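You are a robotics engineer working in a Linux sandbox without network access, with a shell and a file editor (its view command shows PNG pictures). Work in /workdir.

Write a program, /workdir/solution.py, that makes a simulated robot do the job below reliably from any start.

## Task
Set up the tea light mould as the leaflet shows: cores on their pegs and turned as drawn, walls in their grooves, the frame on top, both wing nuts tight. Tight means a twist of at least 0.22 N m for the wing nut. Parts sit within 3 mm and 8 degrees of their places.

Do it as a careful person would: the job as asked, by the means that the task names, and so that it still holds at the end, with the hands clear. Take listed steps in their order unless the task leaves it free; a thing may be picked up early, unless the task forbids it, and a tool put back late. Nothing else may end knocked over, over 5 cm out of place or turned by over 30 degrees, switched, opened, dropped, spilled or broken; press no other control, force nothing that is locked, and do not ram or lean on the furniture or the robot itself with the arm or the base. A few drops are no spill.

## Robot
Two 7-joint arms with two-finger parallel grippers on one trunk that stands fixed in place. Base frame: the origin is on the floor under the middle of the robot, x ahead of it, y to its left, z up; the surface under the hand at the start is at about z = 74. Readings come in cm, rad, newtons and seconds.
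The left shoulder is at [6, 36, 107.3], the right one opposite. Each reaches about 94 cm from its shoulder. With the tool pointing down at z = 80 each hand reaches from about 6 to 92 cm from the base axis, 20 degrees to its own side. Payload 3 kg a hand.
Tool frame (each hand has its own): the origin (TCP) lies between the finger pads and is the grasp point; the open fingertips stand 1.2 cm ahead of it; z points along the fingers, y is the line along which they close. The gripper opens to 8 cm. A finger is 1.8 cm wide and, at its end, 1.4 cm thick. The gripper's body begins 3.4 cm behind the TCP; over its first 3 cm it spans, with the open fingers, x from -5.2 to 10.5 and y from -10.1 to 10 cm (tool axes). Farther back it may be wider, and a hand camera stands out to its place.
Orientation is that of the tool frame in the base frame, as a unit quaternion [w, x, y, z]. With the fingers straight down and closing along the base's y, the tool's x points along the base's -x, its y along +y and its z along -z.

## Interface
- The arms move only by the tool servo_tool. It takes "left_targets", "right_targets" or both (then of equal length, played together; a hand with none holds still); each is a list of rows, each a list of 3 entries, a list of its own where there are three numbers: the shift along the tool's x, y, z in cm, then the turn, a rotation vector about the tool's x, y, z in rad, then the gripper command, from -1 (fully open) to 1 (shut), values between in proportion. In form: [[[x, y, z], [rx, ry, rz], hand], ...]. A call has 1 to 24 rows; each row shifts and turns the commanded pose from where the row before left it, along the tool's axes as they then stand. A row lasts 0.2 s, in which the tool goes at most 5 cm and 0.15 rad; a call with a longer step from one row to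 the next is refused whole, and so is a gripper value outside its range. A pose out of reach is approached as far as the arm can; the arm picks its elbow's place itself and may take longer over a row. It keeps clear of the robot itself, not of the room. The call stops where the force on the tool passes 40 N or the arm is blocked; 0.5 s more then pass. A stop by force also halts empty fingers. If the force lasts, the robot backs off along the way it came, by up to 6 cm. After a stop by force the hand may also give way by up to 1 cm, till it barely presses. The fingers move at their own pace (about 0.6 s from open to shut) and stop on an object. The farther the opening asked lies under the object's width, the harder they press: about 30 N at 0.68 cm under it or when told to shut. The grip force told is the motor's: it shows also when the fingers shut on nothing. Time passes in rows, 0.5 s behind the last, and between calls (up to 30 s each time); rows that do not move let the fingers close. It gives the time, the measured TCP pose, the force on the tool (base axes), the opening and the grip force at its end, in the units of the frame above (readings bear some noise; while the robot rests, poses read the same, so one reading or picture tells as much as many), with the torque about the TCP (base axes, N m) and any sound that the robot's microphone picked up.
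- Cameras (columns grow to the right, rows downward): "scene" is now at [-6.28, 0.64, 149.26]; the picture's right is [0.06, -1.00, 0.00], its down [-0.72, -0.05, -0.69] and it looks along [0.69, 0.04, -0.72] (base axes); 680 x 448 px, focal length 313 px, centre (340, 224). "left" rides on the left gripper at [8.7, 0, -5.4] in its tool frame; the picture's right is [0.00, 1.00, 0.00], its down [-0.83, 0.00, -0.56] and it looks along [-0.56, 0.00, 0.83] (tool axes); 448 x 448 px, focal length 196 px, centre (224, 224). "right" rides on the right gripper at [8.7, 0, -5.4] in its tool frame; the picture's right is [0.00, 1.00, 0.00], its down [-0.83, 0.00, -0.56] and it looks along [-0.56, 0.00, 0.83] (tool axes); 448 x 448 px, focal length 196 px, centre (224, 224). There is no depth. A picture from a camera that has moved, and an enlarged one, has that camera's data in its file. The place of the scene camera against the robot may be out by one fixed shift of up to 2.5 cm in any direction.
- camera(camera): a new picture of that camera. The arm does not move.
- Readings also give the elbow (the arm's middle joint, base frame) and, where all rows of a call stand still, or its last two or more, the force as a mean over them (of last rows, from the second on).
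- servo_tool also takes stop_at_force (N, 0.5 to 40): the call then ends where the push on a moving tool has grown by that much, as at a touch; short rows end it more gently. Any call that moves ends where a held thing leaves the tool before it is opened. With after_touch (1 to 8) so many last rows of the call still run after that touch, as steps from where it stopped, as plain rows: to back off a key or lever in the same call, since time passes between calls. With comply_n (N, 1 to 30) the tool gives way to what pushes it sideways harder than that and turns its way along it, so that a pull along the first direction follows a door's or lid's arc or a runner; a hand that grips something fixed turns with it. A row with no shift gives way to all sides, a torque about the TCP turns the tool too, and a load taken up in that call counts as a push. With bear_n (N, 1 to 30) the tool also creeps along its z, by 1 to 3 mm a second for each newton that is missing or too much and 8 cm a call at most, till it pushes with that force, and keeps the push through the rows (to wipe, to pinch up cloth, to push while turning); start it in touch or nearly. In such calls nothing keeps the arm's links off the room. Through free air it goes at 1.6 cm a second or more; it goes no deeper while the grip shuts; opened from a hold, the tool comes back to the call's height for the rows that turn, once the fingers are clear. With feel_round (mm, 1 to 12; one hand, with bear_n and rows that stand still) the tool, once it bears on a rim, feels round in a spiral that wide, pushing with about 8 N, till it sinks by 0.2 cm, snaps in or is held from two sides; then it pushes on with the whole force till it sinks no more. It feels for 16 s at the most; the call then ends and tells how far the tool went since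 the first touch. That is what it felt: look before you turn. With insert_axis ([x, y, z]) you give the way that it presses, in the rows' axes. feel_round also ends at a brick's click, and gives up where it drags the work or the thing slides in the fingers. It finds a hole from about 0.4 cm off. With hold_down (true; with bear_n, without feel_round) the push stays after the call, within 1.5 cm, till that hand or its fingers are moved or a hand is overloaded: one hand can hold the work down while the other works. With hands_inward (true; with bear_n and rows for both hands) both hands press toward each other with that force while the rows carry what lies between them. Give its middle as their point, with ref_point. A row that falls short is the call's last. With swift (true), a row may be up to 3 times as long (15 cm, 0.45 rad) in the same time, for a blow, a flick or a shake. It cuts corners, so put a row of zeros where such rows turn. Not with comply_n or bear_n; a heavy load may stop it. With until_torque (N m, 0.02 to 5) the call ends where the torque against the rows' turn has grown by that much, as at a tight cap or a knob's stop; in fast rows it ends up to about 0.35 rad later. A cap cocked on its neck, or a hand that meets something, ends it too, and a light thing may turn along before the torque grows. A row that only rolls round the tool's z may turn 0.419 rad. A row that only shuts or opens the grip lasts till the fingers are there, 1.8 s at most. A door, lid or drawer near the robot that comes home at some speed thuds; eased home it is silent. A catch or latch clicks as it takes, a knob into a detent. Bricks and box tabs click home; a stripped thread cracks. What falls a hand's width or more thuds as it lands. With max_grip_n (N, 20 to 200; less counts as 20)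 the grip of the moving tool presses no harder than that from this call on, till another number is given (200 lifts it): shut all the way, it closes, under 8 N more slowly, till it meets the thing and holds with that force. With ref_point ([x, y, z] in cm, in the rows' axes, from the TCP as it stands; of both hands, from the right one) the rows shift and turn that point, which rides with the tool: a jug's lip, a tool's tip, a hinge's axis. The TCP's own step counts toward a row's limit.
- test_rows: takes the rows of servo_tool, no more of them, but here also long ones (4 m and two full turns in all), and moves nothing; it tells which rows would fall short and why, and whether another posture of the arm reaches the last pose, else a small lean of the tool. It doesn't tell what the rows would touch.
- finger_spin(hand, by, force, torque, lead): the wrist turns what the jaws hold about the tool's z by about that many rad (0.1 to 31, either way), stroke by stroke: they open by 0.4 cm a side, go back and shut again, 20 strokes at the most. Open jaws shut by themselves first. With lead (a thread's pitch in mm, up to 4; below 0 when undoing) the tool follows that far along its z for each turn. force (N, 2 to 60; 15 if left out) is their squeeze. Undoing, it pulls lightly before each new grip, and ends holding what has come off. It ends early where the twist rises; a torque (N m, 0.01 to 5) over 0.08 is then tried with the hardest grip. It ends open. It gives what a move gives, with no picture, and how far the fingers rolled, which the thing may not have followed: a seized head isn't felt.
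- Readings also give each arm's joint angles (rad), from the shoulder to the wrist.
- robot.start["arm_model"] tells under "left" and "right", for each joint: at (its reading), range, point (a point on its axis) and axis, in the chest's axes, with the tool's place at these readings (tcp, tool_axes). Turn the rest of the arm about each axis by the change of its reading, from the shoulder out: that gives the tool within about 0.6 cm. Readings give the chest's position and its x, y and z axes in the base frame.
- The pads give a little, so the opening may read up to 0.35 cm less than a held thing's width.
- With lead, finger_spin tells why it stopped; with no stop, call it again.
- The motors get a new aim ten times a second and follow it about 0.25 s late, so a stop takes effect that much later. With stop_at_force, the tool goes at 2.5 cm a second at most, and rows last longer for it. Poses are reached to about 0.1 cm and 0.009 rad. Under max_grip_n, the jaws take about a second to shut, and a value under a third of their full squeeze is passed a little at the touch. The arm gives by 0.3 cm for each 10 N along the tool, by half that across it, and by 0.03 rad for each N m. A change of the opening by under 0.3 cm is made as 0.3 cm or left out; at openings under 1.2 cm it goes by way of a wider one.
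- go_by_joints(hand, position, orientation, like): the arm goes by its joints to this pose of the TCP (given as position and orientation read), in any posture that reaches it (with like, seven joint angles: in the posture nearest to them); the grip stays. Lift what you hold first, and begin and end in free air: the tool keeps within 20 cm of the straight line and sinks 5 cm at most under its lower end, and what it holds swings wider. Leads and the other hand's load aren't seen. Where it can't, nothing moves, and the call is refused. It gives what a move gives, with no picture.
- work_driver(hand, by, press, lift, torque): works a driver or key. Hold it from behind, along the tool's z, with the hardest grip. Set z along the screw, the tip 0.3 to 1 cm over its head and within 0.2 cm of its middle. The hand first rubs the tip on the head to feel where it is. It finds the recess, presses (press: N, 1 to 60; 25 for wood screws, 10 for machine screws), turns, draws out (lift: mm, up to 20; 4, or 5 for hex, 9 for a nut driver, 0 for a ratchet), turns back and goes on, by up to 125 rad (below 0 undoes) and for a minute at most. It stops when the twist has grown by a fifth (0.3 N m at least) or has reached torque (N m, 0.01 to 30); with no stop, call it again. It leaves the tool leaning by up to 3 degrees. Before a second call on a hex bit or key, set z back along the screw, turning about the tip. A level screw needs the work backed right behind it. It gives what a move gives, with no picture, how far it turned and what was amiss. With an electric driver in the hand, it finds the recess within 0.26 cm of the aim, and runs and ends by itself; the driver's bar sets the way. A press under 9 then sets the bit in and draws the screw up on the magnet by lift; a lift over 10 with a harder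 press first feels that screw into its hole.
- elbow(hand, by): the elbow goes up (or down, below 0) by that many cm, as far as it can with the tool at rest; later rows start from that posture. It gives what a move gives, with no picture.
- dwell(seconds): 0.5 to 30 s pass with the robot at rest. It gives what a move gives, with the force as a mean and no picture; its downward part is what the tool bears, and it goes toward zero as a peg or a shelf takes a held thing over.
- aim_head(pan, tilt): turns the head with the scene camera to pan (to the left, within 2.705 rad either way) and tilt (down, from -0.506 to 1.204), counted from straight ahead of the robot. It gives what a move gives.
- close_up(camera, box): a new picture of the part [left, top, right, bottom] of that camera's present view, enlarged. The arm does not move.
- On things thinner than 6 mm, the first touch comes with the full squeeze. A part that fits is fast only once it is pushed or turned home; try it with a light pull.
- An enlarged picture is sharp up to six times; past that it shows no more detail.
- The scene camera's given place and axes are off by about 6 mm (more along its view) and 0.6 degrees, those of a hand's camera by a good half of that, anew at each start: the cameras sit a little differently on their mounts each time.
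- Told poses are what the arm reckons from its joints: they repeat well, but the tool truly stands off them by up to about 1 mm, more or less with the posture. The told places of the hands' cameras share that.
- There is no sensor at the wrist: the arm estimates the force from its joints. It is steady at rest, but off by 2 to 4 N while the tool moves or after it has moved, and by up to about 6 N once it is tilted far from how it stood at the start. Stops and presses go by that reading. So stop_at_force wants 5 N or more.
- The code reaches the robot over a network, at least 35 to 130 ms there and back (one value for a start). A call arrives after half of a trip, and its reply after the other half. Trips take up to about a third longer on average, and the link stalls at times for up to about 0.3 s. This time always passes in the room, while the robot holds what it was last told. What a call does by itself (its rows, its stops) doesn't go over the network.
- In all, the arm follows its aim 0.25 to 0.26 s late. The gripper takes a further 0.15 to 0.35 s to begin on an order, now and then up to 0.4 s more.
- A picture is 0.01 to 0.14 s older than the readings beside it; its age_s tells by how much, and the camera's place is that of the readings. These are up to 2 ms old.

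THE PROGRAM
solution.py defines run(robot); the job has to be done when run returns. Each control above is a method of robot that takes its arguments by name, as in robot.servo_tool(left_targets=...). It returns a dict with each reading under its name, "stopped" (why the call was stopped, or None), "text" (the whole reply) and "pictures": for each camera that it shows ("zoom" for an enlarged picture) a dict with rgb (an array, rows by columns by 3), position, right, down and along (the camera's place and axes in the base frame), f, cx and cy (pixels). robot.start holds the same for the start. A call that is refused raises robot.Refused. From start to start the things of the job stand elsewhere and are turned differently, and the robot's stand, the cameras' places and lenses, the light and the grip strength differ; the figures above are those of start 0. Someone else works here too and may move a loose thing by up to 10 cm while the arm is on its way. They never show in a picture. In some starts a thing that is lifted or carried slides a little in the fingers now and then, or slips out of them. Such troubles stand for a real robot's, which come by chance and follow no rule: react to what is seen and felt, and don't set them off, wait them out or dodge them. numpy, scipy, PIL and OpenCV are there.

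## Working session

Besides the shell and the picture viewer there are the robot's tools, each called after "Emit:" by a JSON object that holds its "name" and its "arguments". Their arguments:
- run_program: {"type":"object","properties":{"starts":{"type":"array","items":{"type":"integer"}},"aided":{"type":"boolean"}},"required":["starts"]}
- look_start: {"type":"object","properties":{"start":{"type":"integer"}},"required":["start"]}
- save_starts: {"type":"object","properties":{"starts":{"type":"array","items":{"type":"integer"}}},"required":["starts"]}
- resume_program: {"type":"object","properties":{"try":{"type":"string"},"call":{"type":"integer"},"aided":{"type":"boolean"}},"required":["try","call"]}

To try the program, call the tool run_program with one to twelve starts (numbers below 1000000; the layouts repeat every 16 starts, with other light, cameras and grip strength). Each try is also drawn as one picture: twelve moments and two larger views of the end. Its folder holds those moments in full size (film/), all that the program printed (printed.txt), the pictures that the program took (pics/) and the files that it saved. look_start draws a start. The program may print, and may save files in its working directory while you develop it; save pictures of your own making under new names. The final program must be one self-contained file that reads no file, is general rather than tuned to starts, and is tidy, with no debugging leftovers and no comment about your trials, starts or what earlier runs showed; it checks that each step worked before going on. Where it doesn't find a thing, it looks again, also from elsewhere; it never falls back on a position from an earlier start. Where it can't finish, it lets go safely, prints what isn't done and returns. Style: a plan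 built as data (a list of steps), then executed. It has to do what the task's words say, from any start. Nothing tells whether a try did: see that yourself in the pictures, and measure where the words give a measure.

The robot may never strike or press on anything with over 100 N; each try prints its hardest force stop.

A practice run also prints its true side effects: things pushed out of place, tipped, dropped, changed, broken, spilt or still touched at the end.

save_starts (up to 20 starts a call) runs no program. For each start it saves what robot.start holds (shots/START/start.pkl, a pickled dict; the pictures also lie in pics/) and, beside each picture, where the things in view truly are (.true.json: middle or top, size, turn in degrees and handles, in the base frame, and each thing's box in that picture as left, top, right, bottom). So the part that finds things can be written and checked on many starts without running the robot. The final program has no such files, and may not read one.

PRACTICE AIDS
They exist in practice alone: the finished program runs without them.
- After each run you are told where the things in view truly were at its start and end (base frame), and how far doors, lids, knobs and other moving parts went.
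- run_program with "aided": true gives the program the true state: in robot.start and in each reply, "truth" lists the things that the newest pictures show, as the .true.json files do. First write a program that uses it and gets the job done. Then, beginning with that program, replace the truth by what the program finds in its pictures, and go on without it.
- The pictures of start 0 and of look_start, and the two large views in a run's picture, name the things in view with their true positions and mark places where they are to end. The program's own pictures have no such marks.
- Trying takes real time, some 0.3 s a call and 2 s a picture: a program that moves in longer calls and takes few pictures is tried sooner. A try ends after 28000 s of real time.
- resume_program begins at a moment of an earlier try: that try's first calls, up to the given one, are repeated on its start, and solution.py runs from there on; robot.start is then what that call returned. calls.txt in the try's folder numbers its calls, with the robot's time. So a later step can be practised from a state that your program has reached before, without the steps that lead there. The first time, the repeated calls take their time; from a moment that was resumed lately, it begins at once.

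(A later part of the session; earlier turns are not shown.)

```bash
cd /workdir && sed -n 150,300p runs/057_start678/log.txt | cut -c1-190
```

```text
 782   gap 0.93 24.9 [1.1, 1.4, 1.4]
 783   slant -3.913074161677379 []
 785     o082_tr_cross e0.90 c0.92 [ 0.01 -0.04 -0.02] [-0.1  0.5  0.2]
 785   move cross wall left cost 5.0 w0.93 tilt 15>15 home grasp [ 0.04 -0.57  4.16]
 799     o083_tr_cross e0.89 c0.92 [-0.01 -0.06  0.03] [ 0.2 -0.  -0.4]
 799     o084_tr_mould e0.84 c0.65 [-0.13 -0.03  0.01] [0.2 0.2 0.1]
 803     o085_tr_cross e0.89 c0.92 [ 0.03 -0.01 -0.03] [-0.1 -0.1  0.2]
 803     o086_tr_mould e0.84 c0.63 [ 0.02  0.03 -0.01] [-0.  0.  0.]
 816 insert 0 0 left 1.24 [1.3, 1.5, -2.3]
 825     o087_tr_mould e0.85 c0.71 [-0.06  0.04 -0.  ] [-0.2  0.  -0. ]
 825     o088_tr_grooved e0.92 c0.98 [ 0.02  0.01 -0.01] [-0.  -0.7  0.1]
 825   check back wall in i e0.92 [ 0.05  0.02 -0.03] 0.08  
 826     o089_tr_grooved e0.89 c0.96 [ 0.01 -0.02  0.  ] [-0.3 -0.2  0.3]
 826   check front wall in  e0.89 [ 0.01 -0.02 -0.03] 0.08  
 826     o090_tr_cross e0.86 c0.94 [-0.01  0.05 -0.02] [ 0.2 -0.4 -0. ]
 826   check second cross w e0.86 [-0.03  0.03 -0.02] 0.07  
 826     o091_tr_cross e0.87 c0.94 [ 0.01 -0.01 -0.04] [ 0.4 -0.5 -0.2]
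 826   check third cross wa e0.87 [ 0.05 -0.07 -0.07] 0.11  
 826     o092_tr_cross e0.88 c0.94 [-0.09  0.03 -0.08] [-0.3  0.3  0.4]
 826   check first cross wa e0.88 [-0.07  0.04 -0.08] 0.13  
 826 STEP fourth cross wall in its grooves cp 542
 836     o093_loc_cross e0.81 c0.97 [ 28.74 -14.2   74.49] moved [-0.04  0.01 -0.01] up [ 1.  0. -0.] off level 0.02
 842   move cross wall right cost 20.2 w5.70 tilt 45>45 [ 51.86 -23.7   78.8 ] grasp [1.28 0.   0.13]
 857   gbj right [ 0.33  0.08  0.75  2.88 -1.54  0.83 -0.28] [ 0.46  0.07  0.62  2.88 -1.53  0.81 -0.28] [ 0.56  0.07  0.52  2.88 -1.53  0.81 -0.29]
 857     o094_tr_cross e0.85 c0.96 [ 0.2  -0.06  0.  ] [ 0.  0. -0.]
 862   gap 5.64 24.9 [-0.8, -1.5, 0.3]
 863   slant 2.7606710700146984 [array([7.  , 0.12, 3.5 ])]
 867     o095_tr_cross e0.89 c0.95 [-0.01 -0.03  0.02] [-1.3 -3.2  0.5]
 871   move cross wall right cost 24.4 w5.64 tilt 45>49 home grasp [ 1.37 -0.05  0.21]
 887     o096_tr_cross e0.85 c0.91 [ 0.08 -0.08  0.14] [-0.1 -0.1 -0. ]
 887     o097_tr_mould e0.85 c0.68 [ 0.1  -0.04  0.02] [-0.1 -0.   0. ]
 891     o098_tr_cross e0.88 c0.91 [ 0.02  0.05 -0.  ] [-0.5 -0.  -0. ]
 891     o099_tr_mould e0.86 c0.76 [0.04 0.03 0.01] [ 0.  -0.  -0.1]
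 896 insert 0 0 left 4.10 [1.7, -0.5, 0.6]
 900     o100_tr_cross e0.87 c0.92 [ 0.02 -0.01  0.05] [ 0.1  0.1 -0. ]
 900     o101_tr_mould e0.84 c0.77 [0.01 0.03 0.01] [-0.1  0.  -0. ]
 914 insert 0.1 0 left 2.75 [0.5, -1.1, -0.1]
 918     o102_tr_cross e0.86 c0.92 [-0.01 -0.04 -0.06] [-0.3 -0.   0. ]
 918     o103_tr_mould e0.86 c0.75 [-0.04 -0.02 -0.01] [ 0.1 -0.   0.1]
 934 insert -0.1 0 left 2.11 [1.6, -2.2, 0.7]
 951     o104_tr_mould e0.66 c0.59 [ 0.02  0.04 -0.  ] [-0.1 -0.  -0.1]
 951     o105_tr_grooved e0.90 c0.98 [0.17 0.01 0.04] [ 0.2  2.5 -0.1]
 951   check back wall in i e0.90 [0.21 0.03 0.01] 0.35  
 952     o106_tr_grooved e0.77 c0.92 [-0.08  0.    0.15] [-0.2 -0.4  0.2]
 954   check front wall in  e0.77 [-0.1  -0.01  0.12] 0.20  
 954     o107_tr_cross e0.88 c0.93 [ 0.04 -0.04 -0.02] [-0.3  0.  -0.3]
 954   check second cross w e0.88 [ 0.01 -0.01 -0.04] 0.05  
 954     o108_tr_cross e0.87 c0.93 [-0.    0.05  0.01] [-0.6 -0.2  0.3]
 954   check third cross wa e0.87 [ 0.04 -0.02 -0.06] 0.10  
 954     o109_tr_cross e0.90 c0.94 [ 0.04 -0.05  0.03] [-0.5 -0.1 -0.1]
 954   check first cross wa e0.90 [-0.03 -0.02 -0.05] 0.09  
 954     o110_tr_cross e0.75 c0.65 [-0.01  0.07  0.45] [0.9 0.7 1.2]
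 954   check fourth cross w e0.75 [0.   0.07 0.45] 0.50 BAD o111_fit_cross.jpg
 965     o112_tr_cross e0.62 c0.69 [ 0.17 -0.09  0.28] [ 0.7 -1.   0.5]
 965   check fourth cross w e0.62 [ 0.18 -0.02  0.73] 0.79 BAD o113_fit_cross.jpg
 965 TROUBLE the cross wall is not in its place @ catch_up inspect call 615
 999 parts cros(48.8,-5.8) clam(36.5,3.0) wing(59.8,10.7) wing(61.2,19.5)
1017     o115_loc_cross e0.77 c0.72 [48.6  -5.73 79.06] moved [-0.19  0.07 -0.09] up [-0.01 -0.11 -0.99] off level 2.58
1025     o116_tr_mould e0.78 c0.56 [-0.02  0.02  0.01] [-0.   0.   0.1]
1025 STEP fourth cross wall in its grooves cp 649
1034     o117_loc_cross e0.88 c0.75 [48.61 -5.69 79.08] moved [0.01 0.04 0.03] up [-0.07 -0.1  -0.99] off level 2.62
1043     o118_loc_cross e0.83 c0.64 [48.61 -5.75 79.04] moved [-0.   -0.06 -0.04] up [-0.02 -0.11 -0.99] off level 2.58
1049   move cross wall right cost 13.2 w1.00 tilt 9>15 [ 57.97 -29.6   78.8 ] grasp [ 0.   -1.43 -0.23]
1055     o119_tr_cross e0.87 c0.94 [-0.03 -0.   -0.  ] [0. 0. 0.]
1060   gap 0.93 25.3 [1.4, -2.0, 1.8]
1063   slant -17.065420785101892 []
1066     o120_tr_cross e0.86 c0.88 [-0.07 -0.06  0.12] [0.3 0.  0.2]
1071   move cross wall right cost 10.4 w0.93 tilt 9>15 [ 57.97 -29.6   78.8 ] grasp [-0.07 -1.48 -0.1 ]
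1083     o121_tr_cross e0.89 c0.89 [ 0.02 -0.11 -0.02] [-0.9 -0.1 -0.1]
1102     o122_tr_mould e0.56 c0.65 [ 0.02 -0.02  0.  ] [-0.  -0.1 -0. ]
1102     o123_tr_grooved e0.87 c0.98 [ 0.17 -0.05  0.02] [-0.1  4.2  0.2]
1102   check back wall in i e0.87 [ 0.38 -0.03  0.03] 0.67 BAD o124_fit_grooved.jpg
1111     o125_tr_grooved e0.88 c0.97 [-0.1  -0.05  0.02] [0.2 2.1 0.1]
1111   check back wall in i e0.88 [ 0.28 -0.07  0.05] 0.68 BAD o126_fit_grooved.jpg
1111 TROUBLE the grooved wall is not in its place @ catch_up inspect call 698
1146 parts groo(51.9,3.2) cros(58.0,-29.6) clam(36.5,3.0) wing(59.8,10.7) wing(61.2,19.5)
1167     o128_loc_grooved e0.90 c0.98 [51.93  3.19 78.19] moved [ 0.03  0.01 -0.04] up [0.   0.15 0.99] off level 1.32
1181     o129_tr_mould e0.61 c0.55 [ 0.03 -0.03 -0.  ] [ 0. -0.  0.]
1181 STEP back wall in its groove cp 733
1191     o130_loc_grooved e0.89 c0.98 [51.98  3.16 78.17] moved [ 0.05 -0.03 -0.03] up [0.   0.14 0.99] off level 1.30
1203     o131_loc_cross e0.80 c0.82 [48.57 12.18 78.83] moved [0.14 0.01 0.45] up [ 0.01 -0.19  0.98] off level 2.63
1209   move cross wall left cost 11.8 w1.00 tilt 11>0 [56.8  36.39 74.8 ] grasp [0.   1.4  4.15]
1222     o132_tr_cross e0.72 c0.80 [-0.01 -0.02 -0.  ] [ 0.  -0.   0.6]
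1227   gap 0.93 24.1 [1.7, 0.9, 0.2]
1229   slant -17.327025325758306 []
1233     o133_tr_cross e0.88 c0.93 [ 0.21 -0.03 -0.04] [ 0.8 -2.1 -0.2]
1237   move cross wall left cost 9.7 w0.93 tilt 11>2 [56.8  36.39 74.8 ] grasp [-0.07  1.27  4.1 ]
1248     o134_tr_cross e0.88 c0.93 [-0.01 -0.08 -0.04] [0.5 0.1 0.4]
1263     o135_loc_grooved e0.91 c0.98 [51.83  3.23 78.2 ] moved [-0.15  0.07  0.03] up [-0.    0.15  0.99] off level 1.30
1274     o136_tr_mould e0.58 c0.63 [-0.19  0.03 -0.  ] [ 0.  -0.   0.3]
1274 STEP back wall in its groove cp 789
1283     o137_loc_grooved e0.89 c0.99 [51.77  3.27 78.18] moved [-0.05  0.04 -0.01] up [-0.    0.16  0.99] off level 1.31
1296     o138_loc_cross e0.83 c0.94 [48.82  0.33 78.73] moved [0.36 0.16 0.37] up [0.05 0.15 0.99] off level 2.43
1302   move cross wall right cost 10.9 w1.00 tilt 9>0 [ 57.76 -17.6   74.8 ] grasp [0.   0.8  4.15]
1314     o139_tr_cross e0.67 c0.95 [-0.   -0.06  0.  ] [-0.   0.  -0.2]
1320   gap 0.93 24.7 [0.5, -2.2, 1.1]
1322   slant -17.32986105031688 []
1325     o140_tr_cross e0.87 c0.91 [ 0.1  -0.12  0.09] [-1.6  0.8  0.4]
1329   move cross wall right cost 9.0 w0.93 tilt 9>2 [ 57.76 -17.6   74.8 ] grasp [0.07 0.92 4.03]
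1339     o141_tr_cross e0.89 c0.93 [ 0.11 -0.02  0.01] [-0.2  0.  -0.3]
1360     o142_loc_grooved e0.84 c0.98 [51.94  3.19 78.2 ] moved [ 0.17 -0.08  0.02] up [0.   0.16 0.99] off level 1.35
1371     o143_tr_mould e0.63 c0.64 [ 0.16  0.02 -0.  ] [-0.  -0.  -0.2]
1371 STEP back wall in its groove cp 846
1381     o144_loc_grooved e0.79 c0.96 [52.01  3.24 78.33] moved [0.08 0.05 0.12] up [-0.01  0.16  0.99] off level 1.51
1395     o145_loc_cross e0.85 c0.77 [48.86  6.25 78.69] moved [0.35 0.06 0.3 ] up [-0.01  0.16  0.99] off level 2.39
1401   move cross wall left cost 10.9 w1.00 tilt 9>0 [51.01 24.29 74.8 ] grasp [0.   1.4  4.15]
1416     o146_tr_cross e0.86 c0.94 [-0.12 -0.11  0.  ] [0.  0.  0.2]
1421   gap 0.93 25.0 [2.6, 0.6, 0.7]
1423   slant -17.40783011645307 []
1425     o147_tr_cross e0.89 c0.95 [-0.01  0.    0.05] [1.3 0.1 0.3]
1430   move cross wall left cost 8.9 w0.93 tilt 9>1 [51.01 24.29 74.8 ] grasp [0.06 1.39 4.1 ]
1437     o148_tr_cross e0.89 c0.94 [-0.   -0.02 -0.02] [ 0.2  0.1 -0.3]
1454     o149_loc_grooved e0.91 c0.99 [51.46  3.22 78.16] moved [-0.56 -0.02 -0.17] up [-0. -0.  1.] off level 1.13
1465     o150_tr_mould e0.63 c0.63 [-0.19  0.   -0.  ] [ 0.  -0.   0.2]
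1465 STEP back wall in its groove cp 902
1473     o151_loc_grooved e0.91 c0.99 [51.44  3.24 78.16] moved [-0.02  0.02 -0.  ] up [-0.   -0.01  1.  ] off level 1.11
1483     o152_tr_mould e0.70 c0.73 [-0.02 -0.   -0.  ] [-0.   0.1 -0.1]
1484     o153_tr_grooved e0.43 c0.75 [0.16 0.15 0.48] [ 0.4 -0.6 -0.3]
1485   check front wall in  e0.43 [0.06 0.14 0.61] 0.68 BAD o154_fit_grooved.jpg
1498     o155_tr_grooved e0.28 c0.83 [-0.04 -0.05 -0.31] [ 0.8 -1.7  0.1]
1501   check front wall in  e0.32 [-0.1  -0.18 -0.51] 0.65 BAD o156_fit_grooved.jpg
1501 TROUBLE the grooved wall is not in its place @ catch_up inspect call 925
1534 parts groo(45.1,3.1) cros(58.0,-29.6) cros(57.8,-17.6) cros(51.0,24.3) cros(56.8,36.4) clam(36.5,3.0) wing(59.8,10.7) wing(61.2,19.5)
1562     o158_loc_grooved e0.69 c0.90 [43.65  4.01 76.92] moved [-1.5   0.88 -1.38] up [-0.   -1.   -0.03] off level 1.61
1576     o159_loc_grooved e0.77 c0.87 [43.66  4.09 76.97] moved [0.02 0.09 0.05] up [ 0.   -1.    0.01] off level 1.63
1585     o160_tr_mould e0.84 c0.68 [0.18 0.   0.  ] [-0.  -0.  -0.1]
1585 STEP front wall in its groove cp 967
1597     o161_loc_grooved e0.81 c0.88 [43.71  3.08 76.99] moved [ 0.04 -1.02  0.02] up [-0.    1.    0.02] off level 1.66
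1612     o162_loc_grooved e0.79 c0.91 [43.69  3.09 76.98] moved [-0.02  0.01 -0.01] up [-0.    1.    0.02] off level 1.64
1655     o163_loc_grooved e0.83 c0.99 [43.83  6.43 76.97] moved [ 0.14 -0.16 -0.02] up [ 0.    1.   -0.03] off level 1.64
1664     o164_tr_mould e0.85 c0.68 [0.05 0.31 0.  ] [ 0.  -0.1 -0.6]
1664 STEP front wall in its groove cp 1005
1673     o165_loc_grooved e0.80 c0.97 [43.85  6.4  76.99] moved [ 0.02 -0.03  0.02] up [ 0.01 -1.    0.03] off level 1.73
1684     o166_loc_grooved e0.87 c0.94 [43.86  6.44 77.06] moved [0.01 0.04 0.07] up [ 0.   -1.    0.01] off level 1.72
1713     o167_tr_grooved e0.89 c0.98 [-0.2   0.03 -0.  ] [-0.1 -0.   0.2]
1719   gap 4.46 24.7 [1.9, 2.4, -1.8]
1721   slant -12.304225835197713 []
1723     o168_tr_grooved e0.90 c0.95 [ 0.01  0.05 -0.07] [-0.6 -0.1 -0. ]
1744     o169_tr_grooved e0.83 c0.95 [ 0.01  0.02 -0.02] [ 0.2 -0.   0. ]
1753     o170_tr_grooved e0.81 c0.96 [ 0.1  -0.17  0.  ] [-0.1 -0.1  0.1]
1758   gap 1.21 24.6 [0.9, -2.6, 2.9]
1763     o171_tr_grooved e0.79 c0.94 [-0.1   0.11 -0.17] [-0.7 -0.   0.2]
1764   move grooved wall right cost 6.7 w1.21 tilt 45>1 [ 45.81 -20.81  79.3 ] grasp [-6.13 -0.01  0.68]
1785     o172_tr_grooved e0.82 c0.94 [ 0.05 -0.08  0.14] [ 0.7  0.8 -0. ]
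1803     o173_tr_mould e0.85 c0.73 [-0.   -0.01  0.  ] [ 0.1  0.  -0.1]
1803     o174_tr_grooved e0.84 c0.98 [ 0.01 -0.06  0.03] [ 0.1  0.3 -0.1]
1804   check back wall in i e0.84 [-0.01 -0.05  0.01] 0.06  
1804 STEP front wall in its groove cp 1070
1817     o175_loc_grooved e0.89 c0.84 [ 45.72 -20.79  77.04] moved [-0.09  0.01 -0.01] up [-0.  0. -1.] off level 0.02
1817   move grooved wall right cost 2.3 w1.20 tilt 0>0 home grasp [ 1.2  0.  -0.3]
1827     o176_tr_grooved e0.91 c0.96 [-0.03  0.06  0.  ] [-0. -0. -0.]
```

```bash
cd /workdir && cat src/g_job.py
```

```text
# ---------------------------------------------------------------- the work

STOCK = [(STAR, 1), (HEART, 1), (HEXAGON, 1), (CROSS, 4), (FRAME, 1), (WALL, 2), (NUT, 2)]
SEEN = 0.45
WING_GAP = 5.2


class Job:
    """The robot's skills for this job, and what it knows of the room."""

    def __init__(self, robot):
        readings = dict(robot.start)
        self.robot, self.world = robot, World()
        self.arms = [Arm(robot, side, readings) for side in ("left", "right")]
        self.planner = Planner(self.world, self.arms)
        self.fitted, self.scene, self.surveys, self.doubt, self.drawn = {}, None, 0, 0.0, 0.0
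        self.stock_taken = self.in_reach = self.tight = self.base_lost = self.stale = self.unchecked = False

    # ------------------------------------------------------------ going about

    def park(self, arm):
        rest = self.planner.parking(arm)
        if apart(arm.aim, rest)[0] > 2:
            self.cross(arm, rest)

    def cross(self, arm, goal):
        """Goes to the goal, or above it; where no way leads straight there, by way of easier poses."""
        planner = self.planner
        self.lift(arm)
        for attempt in range(5):
            arm.straighten()
            way = planner.route(arm, goal)
            if way is not None and arm.arrives_by_legs(way):
                return arm.straighten()
            arm.arrives_by_legs(planner.detour(arm, attempt))
        arm.missed.append(goal)
        raise Trouble(f"no clear way for the {arm.side} arm")

    def lift(self, arm):
        above = self.planner.raised(arm, arm.aim)
        if apart(above, arm.aim)[0] > 0.1:
            arm.go(above, step=2.0 if arm.load else 4.5)

    def travel(self, arm, goal):
        self.park(self.planner.other(arm))
        self.cross(arm, goal)

    def let_go(self, arm):
        """Opens the fingers a little and draws them up and away."""
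        width, arm.load = max(arm.gap, arm.load.width if arm.load else 0), None
        arm.set_gap(width + RELEASE_SLACK)
        arm.go(shifted(arm.aim, 2.5 * way_out(arm.aim)), step=1.0)
        self.lift(arm)

    # ------------------------------------------------------------ finding things

    def find_board(self):
        for arm in self.arms:
            arm.go(pose((44, 36 * arm.sign, 110), DOWN))
        pan, down = self.robot.start["head pan, tilt"]
        for more_pan, more_down in ((0, 0), (0.4, 0), (-0.4, 0), (0, 0.3), (0, -0.3)):
            if more_pan or more_down:
                self.robot.aim_head(pan=pan + more_pan, tilt=down + more_down)
            picture = self.robot.camera(camera="scene")["pictures"]["scene"]
            scene = View(picture, colour_cast(picture))
            if self.world.find_board([scene]):
                return scene
        raise Trouble("the work board is not in sight")

    def overview(self):
        """Wide views of the whole board by each arm, from other places each time."""
        ahead, aside, heading = [(-2, 0, 0), (5, 5, 0.5), (-9, -5, -0.5)][self.surveys % 3]
        self.surveys += 1
        views = {}
        for arm in self.arms:
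            R, views[arm] = headed(heading * arm.sign, 0.35), []
            arm.opening = FULL_GAP
            for y in (10 + aside, 32 + aside):
                eye = self.world.board.middle * (1, 1, 0) + (ahead, arm.sign * y, 112)
                eye[1] = max(eye[1], self.world.wall_y + 22)
                tools = pose(eye - R @ CAMERA[:3, 3] - np.outer(np.arange(0, 21, 2), X), R)
                q, reached = arm.solve(tools)
                self.travel(arm, tools[np.argmax(reached & (q[:, 3] > 1.1))])
                views[arm].append(arm.view())
        return views

    def find_base(self, views):
        world = self.world
        known = world.base, world.placed, world.loose
        world.base, world.placed, world.loose = None, [], []
        found = world.scan(BASE, 1, views, margin=0)
        world.base, world.placed, world.loose = known
        if not found:
            raise Trouble("the mould's base is not in sight")
        world.base = world.base or found[0]
        world.move_base(min(found[0].pose @ BASE.alike, key=lambda at: apart(at, world.base.pose)[1]))
        self.base_lost = False

    def find_parts(self, views):
        """Lists the loose parts anew; one that is missing or on the mould stays till a closer look."""
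        world = self.world
        before, world.loose = world.loose, [t for t in world.loose if world.on_mould(t) < 0]
        for kind, count in STOCK:
            count -= sum(t.kind is kind for t in world.things())
            old = [t for t in before if t.kind is kind and t not in world.loose]
            found = world.scan(kind, count, views, 12 if self.surveys < 4 else 25, old) if count else []
            world.loose += (found + [t for t in old if t not in found and world.vacant(kind, t.pose, found)])[:count]

    def calibrate(self, arm, wide):
        """Finds how the hand's camera sits on its mount, from the base seen from afar and from all sides."""
        base, views = self.world.base, []
        for tool in self.planner.viewpoints(arm, base, 5)[1]:
            self.travel(arm, tool)
            views += [arm.view(apply(base.pose, x * X), 10) for x in (-6.5, 6.5)]
        _calviews(arm, views)
        others = self.world.bodies([base])
        at = fit(BASE.plain, base.pose, views, ON_BOARD, (1.2, 0.8, 0.5), others)
        at = max(at @ BASE.alike, key=lambda way_round: stripe_shown(way_round, views))
        prior, mount = self.world.laid(BASE, at), arm.mount
        at, mount = fit(BASE.plain, at, views + wide, ON_BOARD, (1.2, 0.9, 0.7, 0.5, 0.35), others, prior, mount)
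        for _ in range(3):
            at, mount = fit(BASE.solid, at, views + wide, ON_BOARD, REACHES[1:], others, prior, mount)
        if Match(BASE, at, views, others).edges < 0.65 or stripe_shown(at, views) < 0.05:
            raise Lost(base)
        base.pose, arm.mount = at, mount

    def take_stock(self):
        """Finds the room's things, and again once the cameras are known better."""
        world = self.world
        self.scene = self.scene or self.find_board()
        views = self.overview()
        wide = sum(views.values(), [])
        world.find_board(wide)
        world.find_side_wall(views[self.arms[1]])
        self.find_base(wide)
        world.find_leaflet(wide + [self.scene])
        self.find_parts(wide)
        for arm in sorted(self.arms, key=lambda a: -self.planner.viewpoints(a, world.base, 5)[0]):
            self.calibrate(arm, views[arm])
        world.find_board(wide)
        world.find_leaflet(wide + [self.scene])
        world.loose = []
        self.find_parts(wide)
        self.stock_taken, self.stale = True, False

    def survey(self):
        views = sum(self.overview().values(), [])
        if self.base_lost:
            self.find_base(views)
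            self.unchecked = True
        self.find_parts(views)
        self.stale = False

    def views_of(self, thing, count, radius, arms=None):
        choices = [(arm, *self.planner.viewpoints(arm, thing, count)) for arm in arms or self.arms]
        arm, _, tools = min(choices, key=lambda c: c[1] + 1.5 * (c[0].aim[2, 3] > 105))
        if not tools:
            raise Trouble(f"no camera gets near the {thing.kind.name}")
        arm.opening, views = FULL_GAP, []
        for tool in tools:
            self.travel(arm, tool)
            views.append(arm.view(thing.middle, radius))
        return views

    def close_views(self, thing):
        return self.views_of(thing, 2, thing.kind.solid.radius + 2.5)

    def proves(self, match, share):
        """Whether the views bear out this share of a thing's edges; after troubles less will do."""
        return match.edges > max(SEEN, share - 0.015 * self.doubt)

    def examine(self, thing):
        """Finds a loose thing's exact pose from two sides."""
        world, kind = self.world, thing.kind
        proof = Stand.proof if kind is WALL else SEEN
        for hint, share in ((0.7 * SEEN, proof), (SEEN, proof), (SEEN, SEEN)):
            match = world.locate(thing, self.close_views(thing))
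            if match.score < hint:
                break
            moved = np.linalg.norm(apply(match.pose, kind.pivot) - thing.middle)
            if mismatch(kind, match.pose, thing.pose, kind.fits) > 0.8:
                thing.forget_socket()
            thing.pose = match.pose
            if match.score > SEEN and self.proves(match, share) and moved < 2:
                thing.examined = True
                return
        world.loose.remove(thing)
        world.not_found.append(thing)
        raise Lost(thing)

    def track_base(self, views):
        """Finds the mould roughly by all that is on it, then finely by the base's own edges."""
        world, base = self.world, self.world.base
        whole = [base] + world.placed
        steps = [x * np.eye(6)[0] for x in (0.35, -0.35, 0.7, -0.7, 1.05, -1.05, 1.4, -1.4)]
        steps += itertools.product((0, 0.6, -0.6), (0.7, -0.7), [0], [0], [0], [0])
        match = tracked(Assembly(whole), base.pose, views, world.bodies(whole), ON_BOARD,
                        strays(base.pose, steps), enough=0.78 if world.placed else 0.84)
        if match.edges < SEEN:
            raise Lost(base)
        world.move_base(match.pose)
        match = refined(BASE, base.pose, views, world.bodies([base]), spread(0.1, 0.01, 0.002, 0.01), 0.17)
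        world.move_base(match.pose)

    def inspect(self):
        """Looks over the parts that were fitted last; one that is out of place counts as loose again.

        A loose part that lies on the mould hides what is under it, so the look waits till it is gone.
        """
        world = self.world
        for thing in [t for t in world.loose if world.on_mould(t) < 0]:
            self.examine(thing)
        views = self.views_of(world.base, 2, 15)
        self.track_base(views)
        if any(world.on_mould(t) < 0 for t in world.loose):
            return
        kinds = max(self.fitted, key=PLAN.index).touches if self.fitted else ()
        for step, thing in list(self.fitted.items()):
            if step.kind in kinds and not (self.confirm(step, views) or self.confirm(step, self.close_views(thing))):
                self.unfit(step)
                raise Lost(thing, "is not in its place")
        self.unchecked = False
        if self.tight and not all(self.down(step) or self.down(step, again=True) for step in NUTS):
            self.tight = False
            raise Trouble("a wing nut is not down on the frame")

    def down(self, step, again=False):
        """Whether a nut lies on the frame, as last seen or at a closer look."""
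        nut = self.fitted[step]
        if again:
            self.confirm(step, self.close_views(nut))
        return nut.pose[2, 3] < BOARD_TOP + FRAME_TOP + 0.25

    def confirm(self, step, views):
        """Whether the views show a fitted part in its place."""
        thing = self.fitted[step]
        match = self.world.locate_fitted(step, thing, views)
        if not self.proves(match, step.proof):
            return False
        thing.pose = match.pose
        return step.accepts(self.world, match.pose)

    def fit(self, step, thing):
        self.world.loose.remove(thing)
        self.world.placed.append(thing)
        self.fitted[step], self.unchecked = thing, True

    def unfit(self, step):
        thing = self.fitted.pop(step)
        self.world.placed.remove(thing)
        self.world.loose.append(thing)
        self.tight = False
        return thing

    # ------------------------------------------------------------ handling

    def grip(self, thing, move):
        arm, kind = move.arm, thing.kind
        arm.opening = min(move.width + PICK_SLACK, FULL_GAP)
        tool = thing.pose @ move.grasp
        self.travel(arm, shifted(tool, 4 * way_out(tool)))
        views, others = [arm.view(thing.middle, kind.solid.radius + 1.5)], self.world.bodies([thing])
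        match = tracked(kind, thing.pose, views, others, spread(0.1, 0.01, 0.003, 0.03))
        if match.score > 0.7 * SEEN and mismatch(kind, match.pose, thing.pose) < 0.5:
            thing.pose = match.pose
        elif self.doubt < 4:
            raise Lost(thing)
        tool = thing.pose @ move.grasp
        low = min(self.world.headroom(apply(T, FINGER.corners)).min() for T in finger_poses(tool, arm.opening))
        tool = shifted(tool, -low * Z * (low < 0.15))
        arm.go(shifted(tool, 3.5 * way_out(tool)), stop_at_force=12)
        way = shifted(tool, np.outer((0.6, 0.45, 0.3, 0.2, 0.1, 0), way_out(tool)))
        if arm.follow(way, step=0.5, stop_at_force=7) and apart(arm.tool, tool)[0] > 0.3:
            note("met", arm.tool[:3, 3], tool[:3, 3], low, arm.readings[arm.side + "_force"], arm.readings["text"][:150])
            raise Trouble(f"the fingers met something above the {kind.name}")
        arm.shut()
        if not -0.45 < arm.gap - move.width < 0.3:
            self.let_go(arm)
            raise Lost(thing, "was not between the fingers as meant")

    def pick(self, thing, move):
        arm = move.arm
        self.grip(thing, move)
        arm.load = Load(thing, move.grasp, arm.gap)
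        arm.go(shifted(arm.aim, 1.5 * way_out(arm.aim)), step=0.75)
        note("  slant", self.world.before_board(thing.middle), [T[:3, 3] - arm.aim[:3, 3] for T in self.planner.slant(arm)])
        arm.arrives(self.planner.slant(arm), step=2.0)
        self.lift(arm)

    def gauge(self, arm, views):
        """Measures how the held thing sits in the fingers, between which it may slide and swing."""
        thing, R = arm.load.thing, np.kron(np.eye(2), arm.tool[:3, :3])
        weights = R @ np.diag(1 / np.array([0.2, 0.04, 0.2, 0.01, 0.08, 0.015]) ** 2) @ R.T
        tip = 0.6 / thing.kind.solid.radius
        steps = itertools.product((0, 0.35, -0.35), [0], (0, 0.35, 0.7), [0], (0, tip, -tip), [0])
        match = tracked(thing.kind, thing.pose, views, (), weights, strays(arm.tool, steps))
        if match.edges < SEEN:
            raise Trouble(f"the {thing.kind.name} sits askew in the fingers")
        thing.pose, arm.load.grasp = match.pose, inverse(match.pose) @ arm.tool

    def load_view(self, arm):
        thing = arm.load.thing
        return arm.view(thing.middle, min(thing.kind.solid.radius + 1, 11))

    def read_socket(self, arm):
        """Shows a core's underside to the other hand's camera, to see how its square socket is turned."""
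        planner, viewer, load = self.planner, self.planner.other(arm), arm.load
        for show, look in planner.showings(arm):
            self.travel(arm, show)
            viewer.opening = FULL_GAP
            self.cross(viewer, look)
            views, core = [viewer.view(load.thing.middle, 3.2)], load.thing
            moves = pose(CHANCE.normal(size=(12, 3)) * 0.3)
            at = tracked(core.kind, core.pose, views, arm.bodies, spread(0.3, 0.3, 0.05, 0.05), moves).pose
            match = best_variant(core.kind, at, views, arm.bodies, at)
< truncated lines 316-353 >
...     thing = arm.load.thing
        self.doubt += not move
        move = move or self.planner.put_away(thing, arm.holding())
        if not move:
            raise Trouble(f"there is no place for the {thing.kind.name}")
        self.travel(arm, shifted(move.to @ arm.load.grasp, 1.5 * Z))
        with contextlib.suppress(Trouble):
            self.gauge(arm, [self.load_view(arm)])
        tool = move.to @ arm.load.grasp
        if not arm.follow([shifted(tool, 1.2 * Z)], step=1.5, stop_at_force=10):
            arm.follow([shifted(tool, -0.2 * Z)], step=0.15, stop_at_force=5)
        self.let_go(arm)
        thing.pose = self.world.laid(thing.kind, move.to)

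    def nudge(self, thing):
        """Pushes a thing that cannot be taken as it lies a little way, with shut fingers."""
        move = self.planner.push(thing, self.doubt)
        if not move:
            raise Trouble(f"the {thing.kind.name} cannot be taken as it lies")
        arm, way = move.arm, unit((move.to - thing.pose)[:3, 3])
        start = shifted(thing.pose @ move.grasp, -PUSH_LEAD * way)
        arm.opening = 0.0
        self.travel(arm, shifted(start, 3 * Z))
        if not arm.follow([shifted(start, 3 * Z), start], step=0.4, stop_at_force=7):
            arm.follow([shifted(start, (PUSH_LEAD + PUSH) * way)], step=0.5, stop_at_force=10)
        elif apart(arm.tool, start)[0] < 1.2:
            arm.press(7, rub=[PUSH * way / 18] * 18)
        else:
            raise Trouble(f"the fingers met something above the {thing.kind.name}")
        arm.go(shifted(arm.aim, 2 * Z - 0.5 * way), step=1.0)
        thing.pose, self.doubt = move.to, self.doubt + 1

    def draw_nearer(self, step):
        """Moves the empty base a little way by its middle peg, if a hand would hardly reach its stud."""
        world, base = self.world, self.world.base
        move = self.planner.drag(step.seats, step.most - self.drawn, self.doubt)
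        self.in_reach = not move or self.drawn > step.most - 1 or self.doubt > 12
        if self.in_reach:
            return
        self.doubt += 1
        for thing in world.loose:
            if world.on_mould(thing, move.to) < 1:
                return self.clear_away(thing)
        arm, way = move.arm, (move.to - base.pose)[:3, 3]
        self.grip(base, move)
        start, self.unchecked = arm.aim, True
        arm.follow(shifted(start, np.array([0.4 * Z, 0.4 * Z + way])), step=0.2, stop_at_force=15)
        note("drawn", way, arm.tool[:3, 3], arm.readings[arm.side + "_force"], arm.gap)
        way = (arm.aim - start)[:3, 3] * (1, 1, 0)
        base.pose, self.drawn = shifted(base.pose, way), self.drawn + np.linalg.norm(way)
        arm.follow([shifted(start, way)], step=0.1, stop_at_force=8)
        self.let_go(arm)

    def sight(self, arm, step):
        """Measures the held part and its seat in the same pictures."""
        world, thing = self.world, arm.load.thing
        views = [self.load_view(arm), arm.view(world.seat(step)[:3, 3], 13)]
        self.gauge(arm, views[:1])
        self.track_base(views)
        weights = spread(0.05, 0.01, 0.01, 0.005)
        for wall in [t for t in world.placed if t.kind is WALL and thing.kind is CROSS]:
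            wall.pose = refined(WALL, wall.pose, views, world.bodies([wall]), weights, 0.17).pose

    def insert(self, arm, step, at):
        """Lowers the held part into its seat; where it catches, it feels or tries for the way in."""
        world, kind, mouth = self.world, step.kind, step.entry
        short = (at - world.seat(step))[2] @ np.r_[kind.pivot, 1]
        turned = inverse(world.seat(step)) @ shifted(at, -short * Z)
        bottom = short if short > 0.1 else -0.3

        def tool(x, y, height, lean=0.0, pitch=0.0):
            return world.seat(step) @ pose((x, y, height), turn((lean, pitch, 0))) @ turned @ arm.load.grasp

        def left():
            return (arm.tool - tool(0, 0, 0))[2, 3]

        self.travel(arm, tool(0, 0, mouth + 1.6))
        self.sight(arm, step)
        arm.go(tool(0, 0, mouth + 1.6), step=1.5, stop_at_force=12)
        for count, (x, y) in enumerate(step.trials):
            arm.go(tool(0, 0, mouth + 0.8), step=0.5, stop_at_force=8)
            self.sight(arm, step)
            way, enough = [tool(*row) for row in np.add(step.way_in, (x, y, mouth, 0, 0))], step.slides + 0.02 * count
            arm.go(way[0], step=0.5)
            if not arm.follow(way[1:], step=0.1, stop_at_force=step.touch):
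                arm.follow([tool(x, y, bottom)], step=0.25, stop_at_force=8)
            note("insert", x, y, "left %.2f" % left(), arm.readings[arm.side + "_force"])
            for rub, options in step.presses:
                if left() > enough:
                    arm.press(10, np.outer(rub, world.seat(step)[:3, 0]), **options)
                    note("feel", options, (inverse(world.seat(step)) @ arm.tool - inverse(world.seat(step)) @ tool(0, 0, 0))[:3, 3], arm.readings[arm.side + "_force"], arm.readings["time"])
            if -0.5 < left() < enough:
                return
            arm.go(shifted(arm.aim, max(0.2, mouth + 0.8 - left()) * Z), step=0.5)
        raise Trouble(f"the {kind.name} does not go into its place")

    def shift(self, thing, step, aside=False):
        """Takes a loose part and puts it into its seat or, failing that, down at a better place."""
        planner = self.planner
        offers = planner.offers(thing, self.doubt)
        move = (planner.next_move(thing, step, offers, aside) or planner.for_takeover(thing, offers)
                or planner.put_away(thing, offers))
        if not move:
            return self.nudge(thing)
        arm = move.arm
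        self.pick(thing, move)
        self.gauge(arm, [self.load_view(arm)])
        move = planner.next_move(thing, step, arm.holding(), aside)
        if move.home and not thing.socket_seen:
            self.read_socket(arm)
            move = planner.next_move(thing, step, arm.holding())
        if not move and planner.for_takeover(thing, arm.holding()):
            arm = self.hand_over(arm)
            move = planner.next_move(thing, step, arm.holding(), aside)
        if move.home:
            self.insert(arm, step, move.to)
            self.fit(step, thing)
            self.let_go(arm)
            thing.pose = shifted(move.to, (self.world.seat(step) - move.to)[:3] @ np.r_[thing.kind.pivot, 1])
        else:
            self.set_down(arm, move)

    # ------------------------------------------------------------ the nuts

    def straddle(self, arm, step):
        """Lowers open jaws round a nut on its stud, so that its wings point out between them."""
        world, nut = self.world, self.fitted[step]

        def tools(headings):
            return pose(apply(world.base.pose, np.r_[step.place[:2, 3], FRAME_TOP + 1.5]), headed(headings))

        headings = np.arange(24) * np.pi / 12
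        q, reached = arm.solve(tools(headings))
        heading = headings[np.argmax(arm.slack(q)[:, 6] * reached)]
        arm.opening = WING_GAP
        self.cross(arm, shifted(tools(heading), 3.5 * Z))
        views = [arm.view(nut.middle, radius) for radius in (4, 13)]
        self.track_base(views)
        match = world.locate_fitted(step, nut, views[:1])
        if not self.proves(match, 0.55):
            raise Lost(nut)
        nut.pose = match.pose
        arm.go(shifted(tools(heading), 3 * Z), tools(heading), step=0.5, stop_at_force=8)
        wings = (inverse(arm.aim) @ nut.pose)[:3, 0]
        arm.roll((np.arctan2(wings[1], wings[0]) + np.pi / 2) % np.pi - np.pi / 2)

    def regrip(self, arm, nut):
        """Takes a nut by its hub, half a turn farther back if the wrist allows."""
        if arm.opening < WING_GAP:
            arm.set_gap(WING_GAP)
        if arm.roll_room()[0] > np.pi and arm.roll(-np.pi)[0] > 0.3 - np.pi:
            raise Trouble(f"the {arm.side} hand cannot turn back")
        arm.shut()
        if not 1.15 < arm.gap < 1.75:
            raise Lost(nut, "is not between the fingers by its hub")

    def tighten(self, step):
        """With a hand on each nut, one turns while the other keeps the mould from turning along.

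        The higher nut is turned first, so that the frame comes down level. The torque's reading is
        rough, so a nut counts as tight only once it has stopped the hand twice running.
        """
        seats = self.world.left_to_right(step.seats)
        nuts = {arm: self.fitted[seat] for arm, seat in zip(self.arms, seats)}
        self.park(self.arms[1])
        for arm, seat in zip(self.arms, seats):
            self.straddle(arm, seat)
            self.regrip(arm, nuts[arm])
        heights = np.array([nut.pose[2, 3] - BOARD_TOP - FRAME_TOP for nut in nuts.values()])
        heights = dict(zip(nuts, heights if np.ptp(heights) > 0.2 else [heights.mean()] * 2))
        stops = dict.fromkeys(self.arms, 0)
        for _ in range(80):
            arm = min(self.arms, key=lambda a: (stops[a], -heights[a]))
            came, stopped = arm.roll(min(np.pi, arm.roll_room()[1]), 0.4 if heights[arm] > 0.2 else 0.14,
                                     until_torque=step.torque)
            note("stroke", arm.side, "h%.2f came %.2f" % (heights[arm], came), stopped, arm.readings[arm.side + "_ft_torque"], [a.readings[a.side + "_force"] for a in self.arms])
            heights[arm] -= PITCH * came / (2 * np.pi)
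            nuts[arm].pose = pose(nuts[arm].pose[:3, 3], arm.tool[:3, :3] @ DOWN)
            if came > 0.9:
                stops = {a: 0 if a is arm else min(count, 1) for a, count in stops.items()}
            if stopped and "torque" not in stopped:
                raise Trouble(f"the {arm.side} hand was stopped at its nut: {stopped}")
            if stopped:
                stops[arm], heights[arm] = stops[arm] + 1, 0.0
            if min(stops.values()) >= 2:
                self.tight = self.unchecked = True
                return
            self.regrip(arm, nuts[arm])
        raise Trouble("the wing nuts do not get tight")

    # ------------------------------------------------------------ keeping order

    def step_for(self, thing):
        return next(s for s in PLAN if s.kind is thing.kind and s not in self.fitted)

    def hemmed_in(self, thing):
        """Whether the parts that go in before it would leave the hand no room at a loose part."""
        world, planner = self.world, self.planner
        earlier = PLAN[:PLAN.index(self.step_for(thing))]
        come = [Thing(s.kind, world.seat(s)) for s in earlier if s.kind and s not in self.fitted]
        if not come or world.on_mould(thing) > 9:
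            return False
        later = least_cost(planner.offers(thing, gone=world.loose, come=come))
        return world.on_mould(thing) < 0.2 or later > np.clip(least_cost(planner.offers(thing)) + 5, 10, 40)

    def in_the_way(self, thing):
        """The loose neighbour that keeps the hand from a part, if there is one."""
        planner = self.planner
        near = sorted(self.world.loose, key=lambda t: np.linalg.norm(t.skin - thing.middle, axis=1).min())
        near = [t for t in near if t is not thing]
        if least_cost(planner.offers(thing)) == np.inf:
            for count in range(1, min(4, len(near) + 1)):
                if least_cost(planner.offers(thing, gone=near[:count])) < np.inf:
                    return near[count - 1]
        return None

    def effort(self, thing):
        """A cost for choosing this one among like parts; one that lies on the mould comes first."""
        cost = min(least_cost(self.planner.offers(thing)), 30) + 8 * thing.kind.upset(thing.pose[:3, :3])
        off = self.world.on_mould(thing)
        return cost + 0.05 * off - 50 * (off < 0.2) + self.doubt * CHANCE.random()

    def clear_away(self, thing):
        self.examine(thing)
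        thing = self.in_the_way(thing) or thing
        self.shift(thing, self.step_for(thing), aside=True)

    def bring(self, step):
        """Makes the next move towards having a step's part in its place."""
        world = self.world
        things = [t for t in world.loose if t.kind is step.kind]
        wanted = sum(s.kind is step.kind and s not in self.fitted for s in PLAN)
        if len(things) < (wanted if self.doubt < 8 else 1):
            raise Trouble(f"a {step.kind.name} is not in sight")
        for thing in things:
            if len(things) > 1 and not thing.examined:
                self.examine(thing)
        thing = min(things, key=self.effort)
        if world.on_mould(thing) < 0:
            self.examine(thing)
            if step.accepts(world, thing.pose):
                return self.fit(step, thing)
        later = [s for s in PLAN[PLAN.index(step):] if s in self.fitted and s.kind is not step.kind]
        if later:
            return self.clear_away(self.unfit(later[-1]))
        blocker = next((t for t in world.loose if t is not thing and self.hemmed_in(t)), None)
        if blocker is None:
            self.examine(thing)
            blocker = self.in_the_way(thing)
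        return self.shift(thing, step, aside=self.unchecked) if blocker is None else self.clear_away(blocker)

    def free_hands(self):
        """Puts down what a hand holds, and lifts both hands clear."""
        for arm in self.arms:
            if arm.load:
                thing = arm.load.thing
                self.set_down(arm, self.planner.next_move(thing, self.step_for(thing), arm.holding(), aside=True))
            elif arm.opening < arm.gap - 0.3:
                self.let_go(arm)
            elif self.scene:
                self.lift(arm)

    def catch_up(self):
        """Brings the hands and the knowledge of the room into order before the next move."""
        self.free_hands()
        if not self.stock_taken:
            self.take_stock()
        if self.stale:
            self.survey()
        if self.unchecked:
            self.inspect()

    def suspect(self, trouble):
        """After a trouble everything is looked at anew, and later choices vary more."""
        self.doubt += 2
        self.stale, self.unchecked = True, bool(self.fitted)
        thing = getattr(trouble, "thing", None)
        if thing in self.world.loose:
            thing.forget_socket()
            if thing.middle[2] > BOARD_TOP + 3 and self.world.on_mould(thing) > 0:
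                thing.pose = self.world.laid(thing.kind, thing.pose)
        self.base_lost |= thing is not None and thing is self.world.base

    def withdraw(self):
        """Ends with empty hands clear of the work; what has no place is lowered where it is."""
        for arm in self.arms:
            with contextlib.suppress(Trouble, self.robot.Refused):
                self.free_hands()
            with contextlib.suppress(Trouble, self.robot.Refused):
                if arm.load:
                    arm.follow([shifted(arm.aim, -40 * Z)], step=1.0, stop_at_force=6)
                    self.let_go(arm)
                if self.scene:
                    self.park(arm)
```

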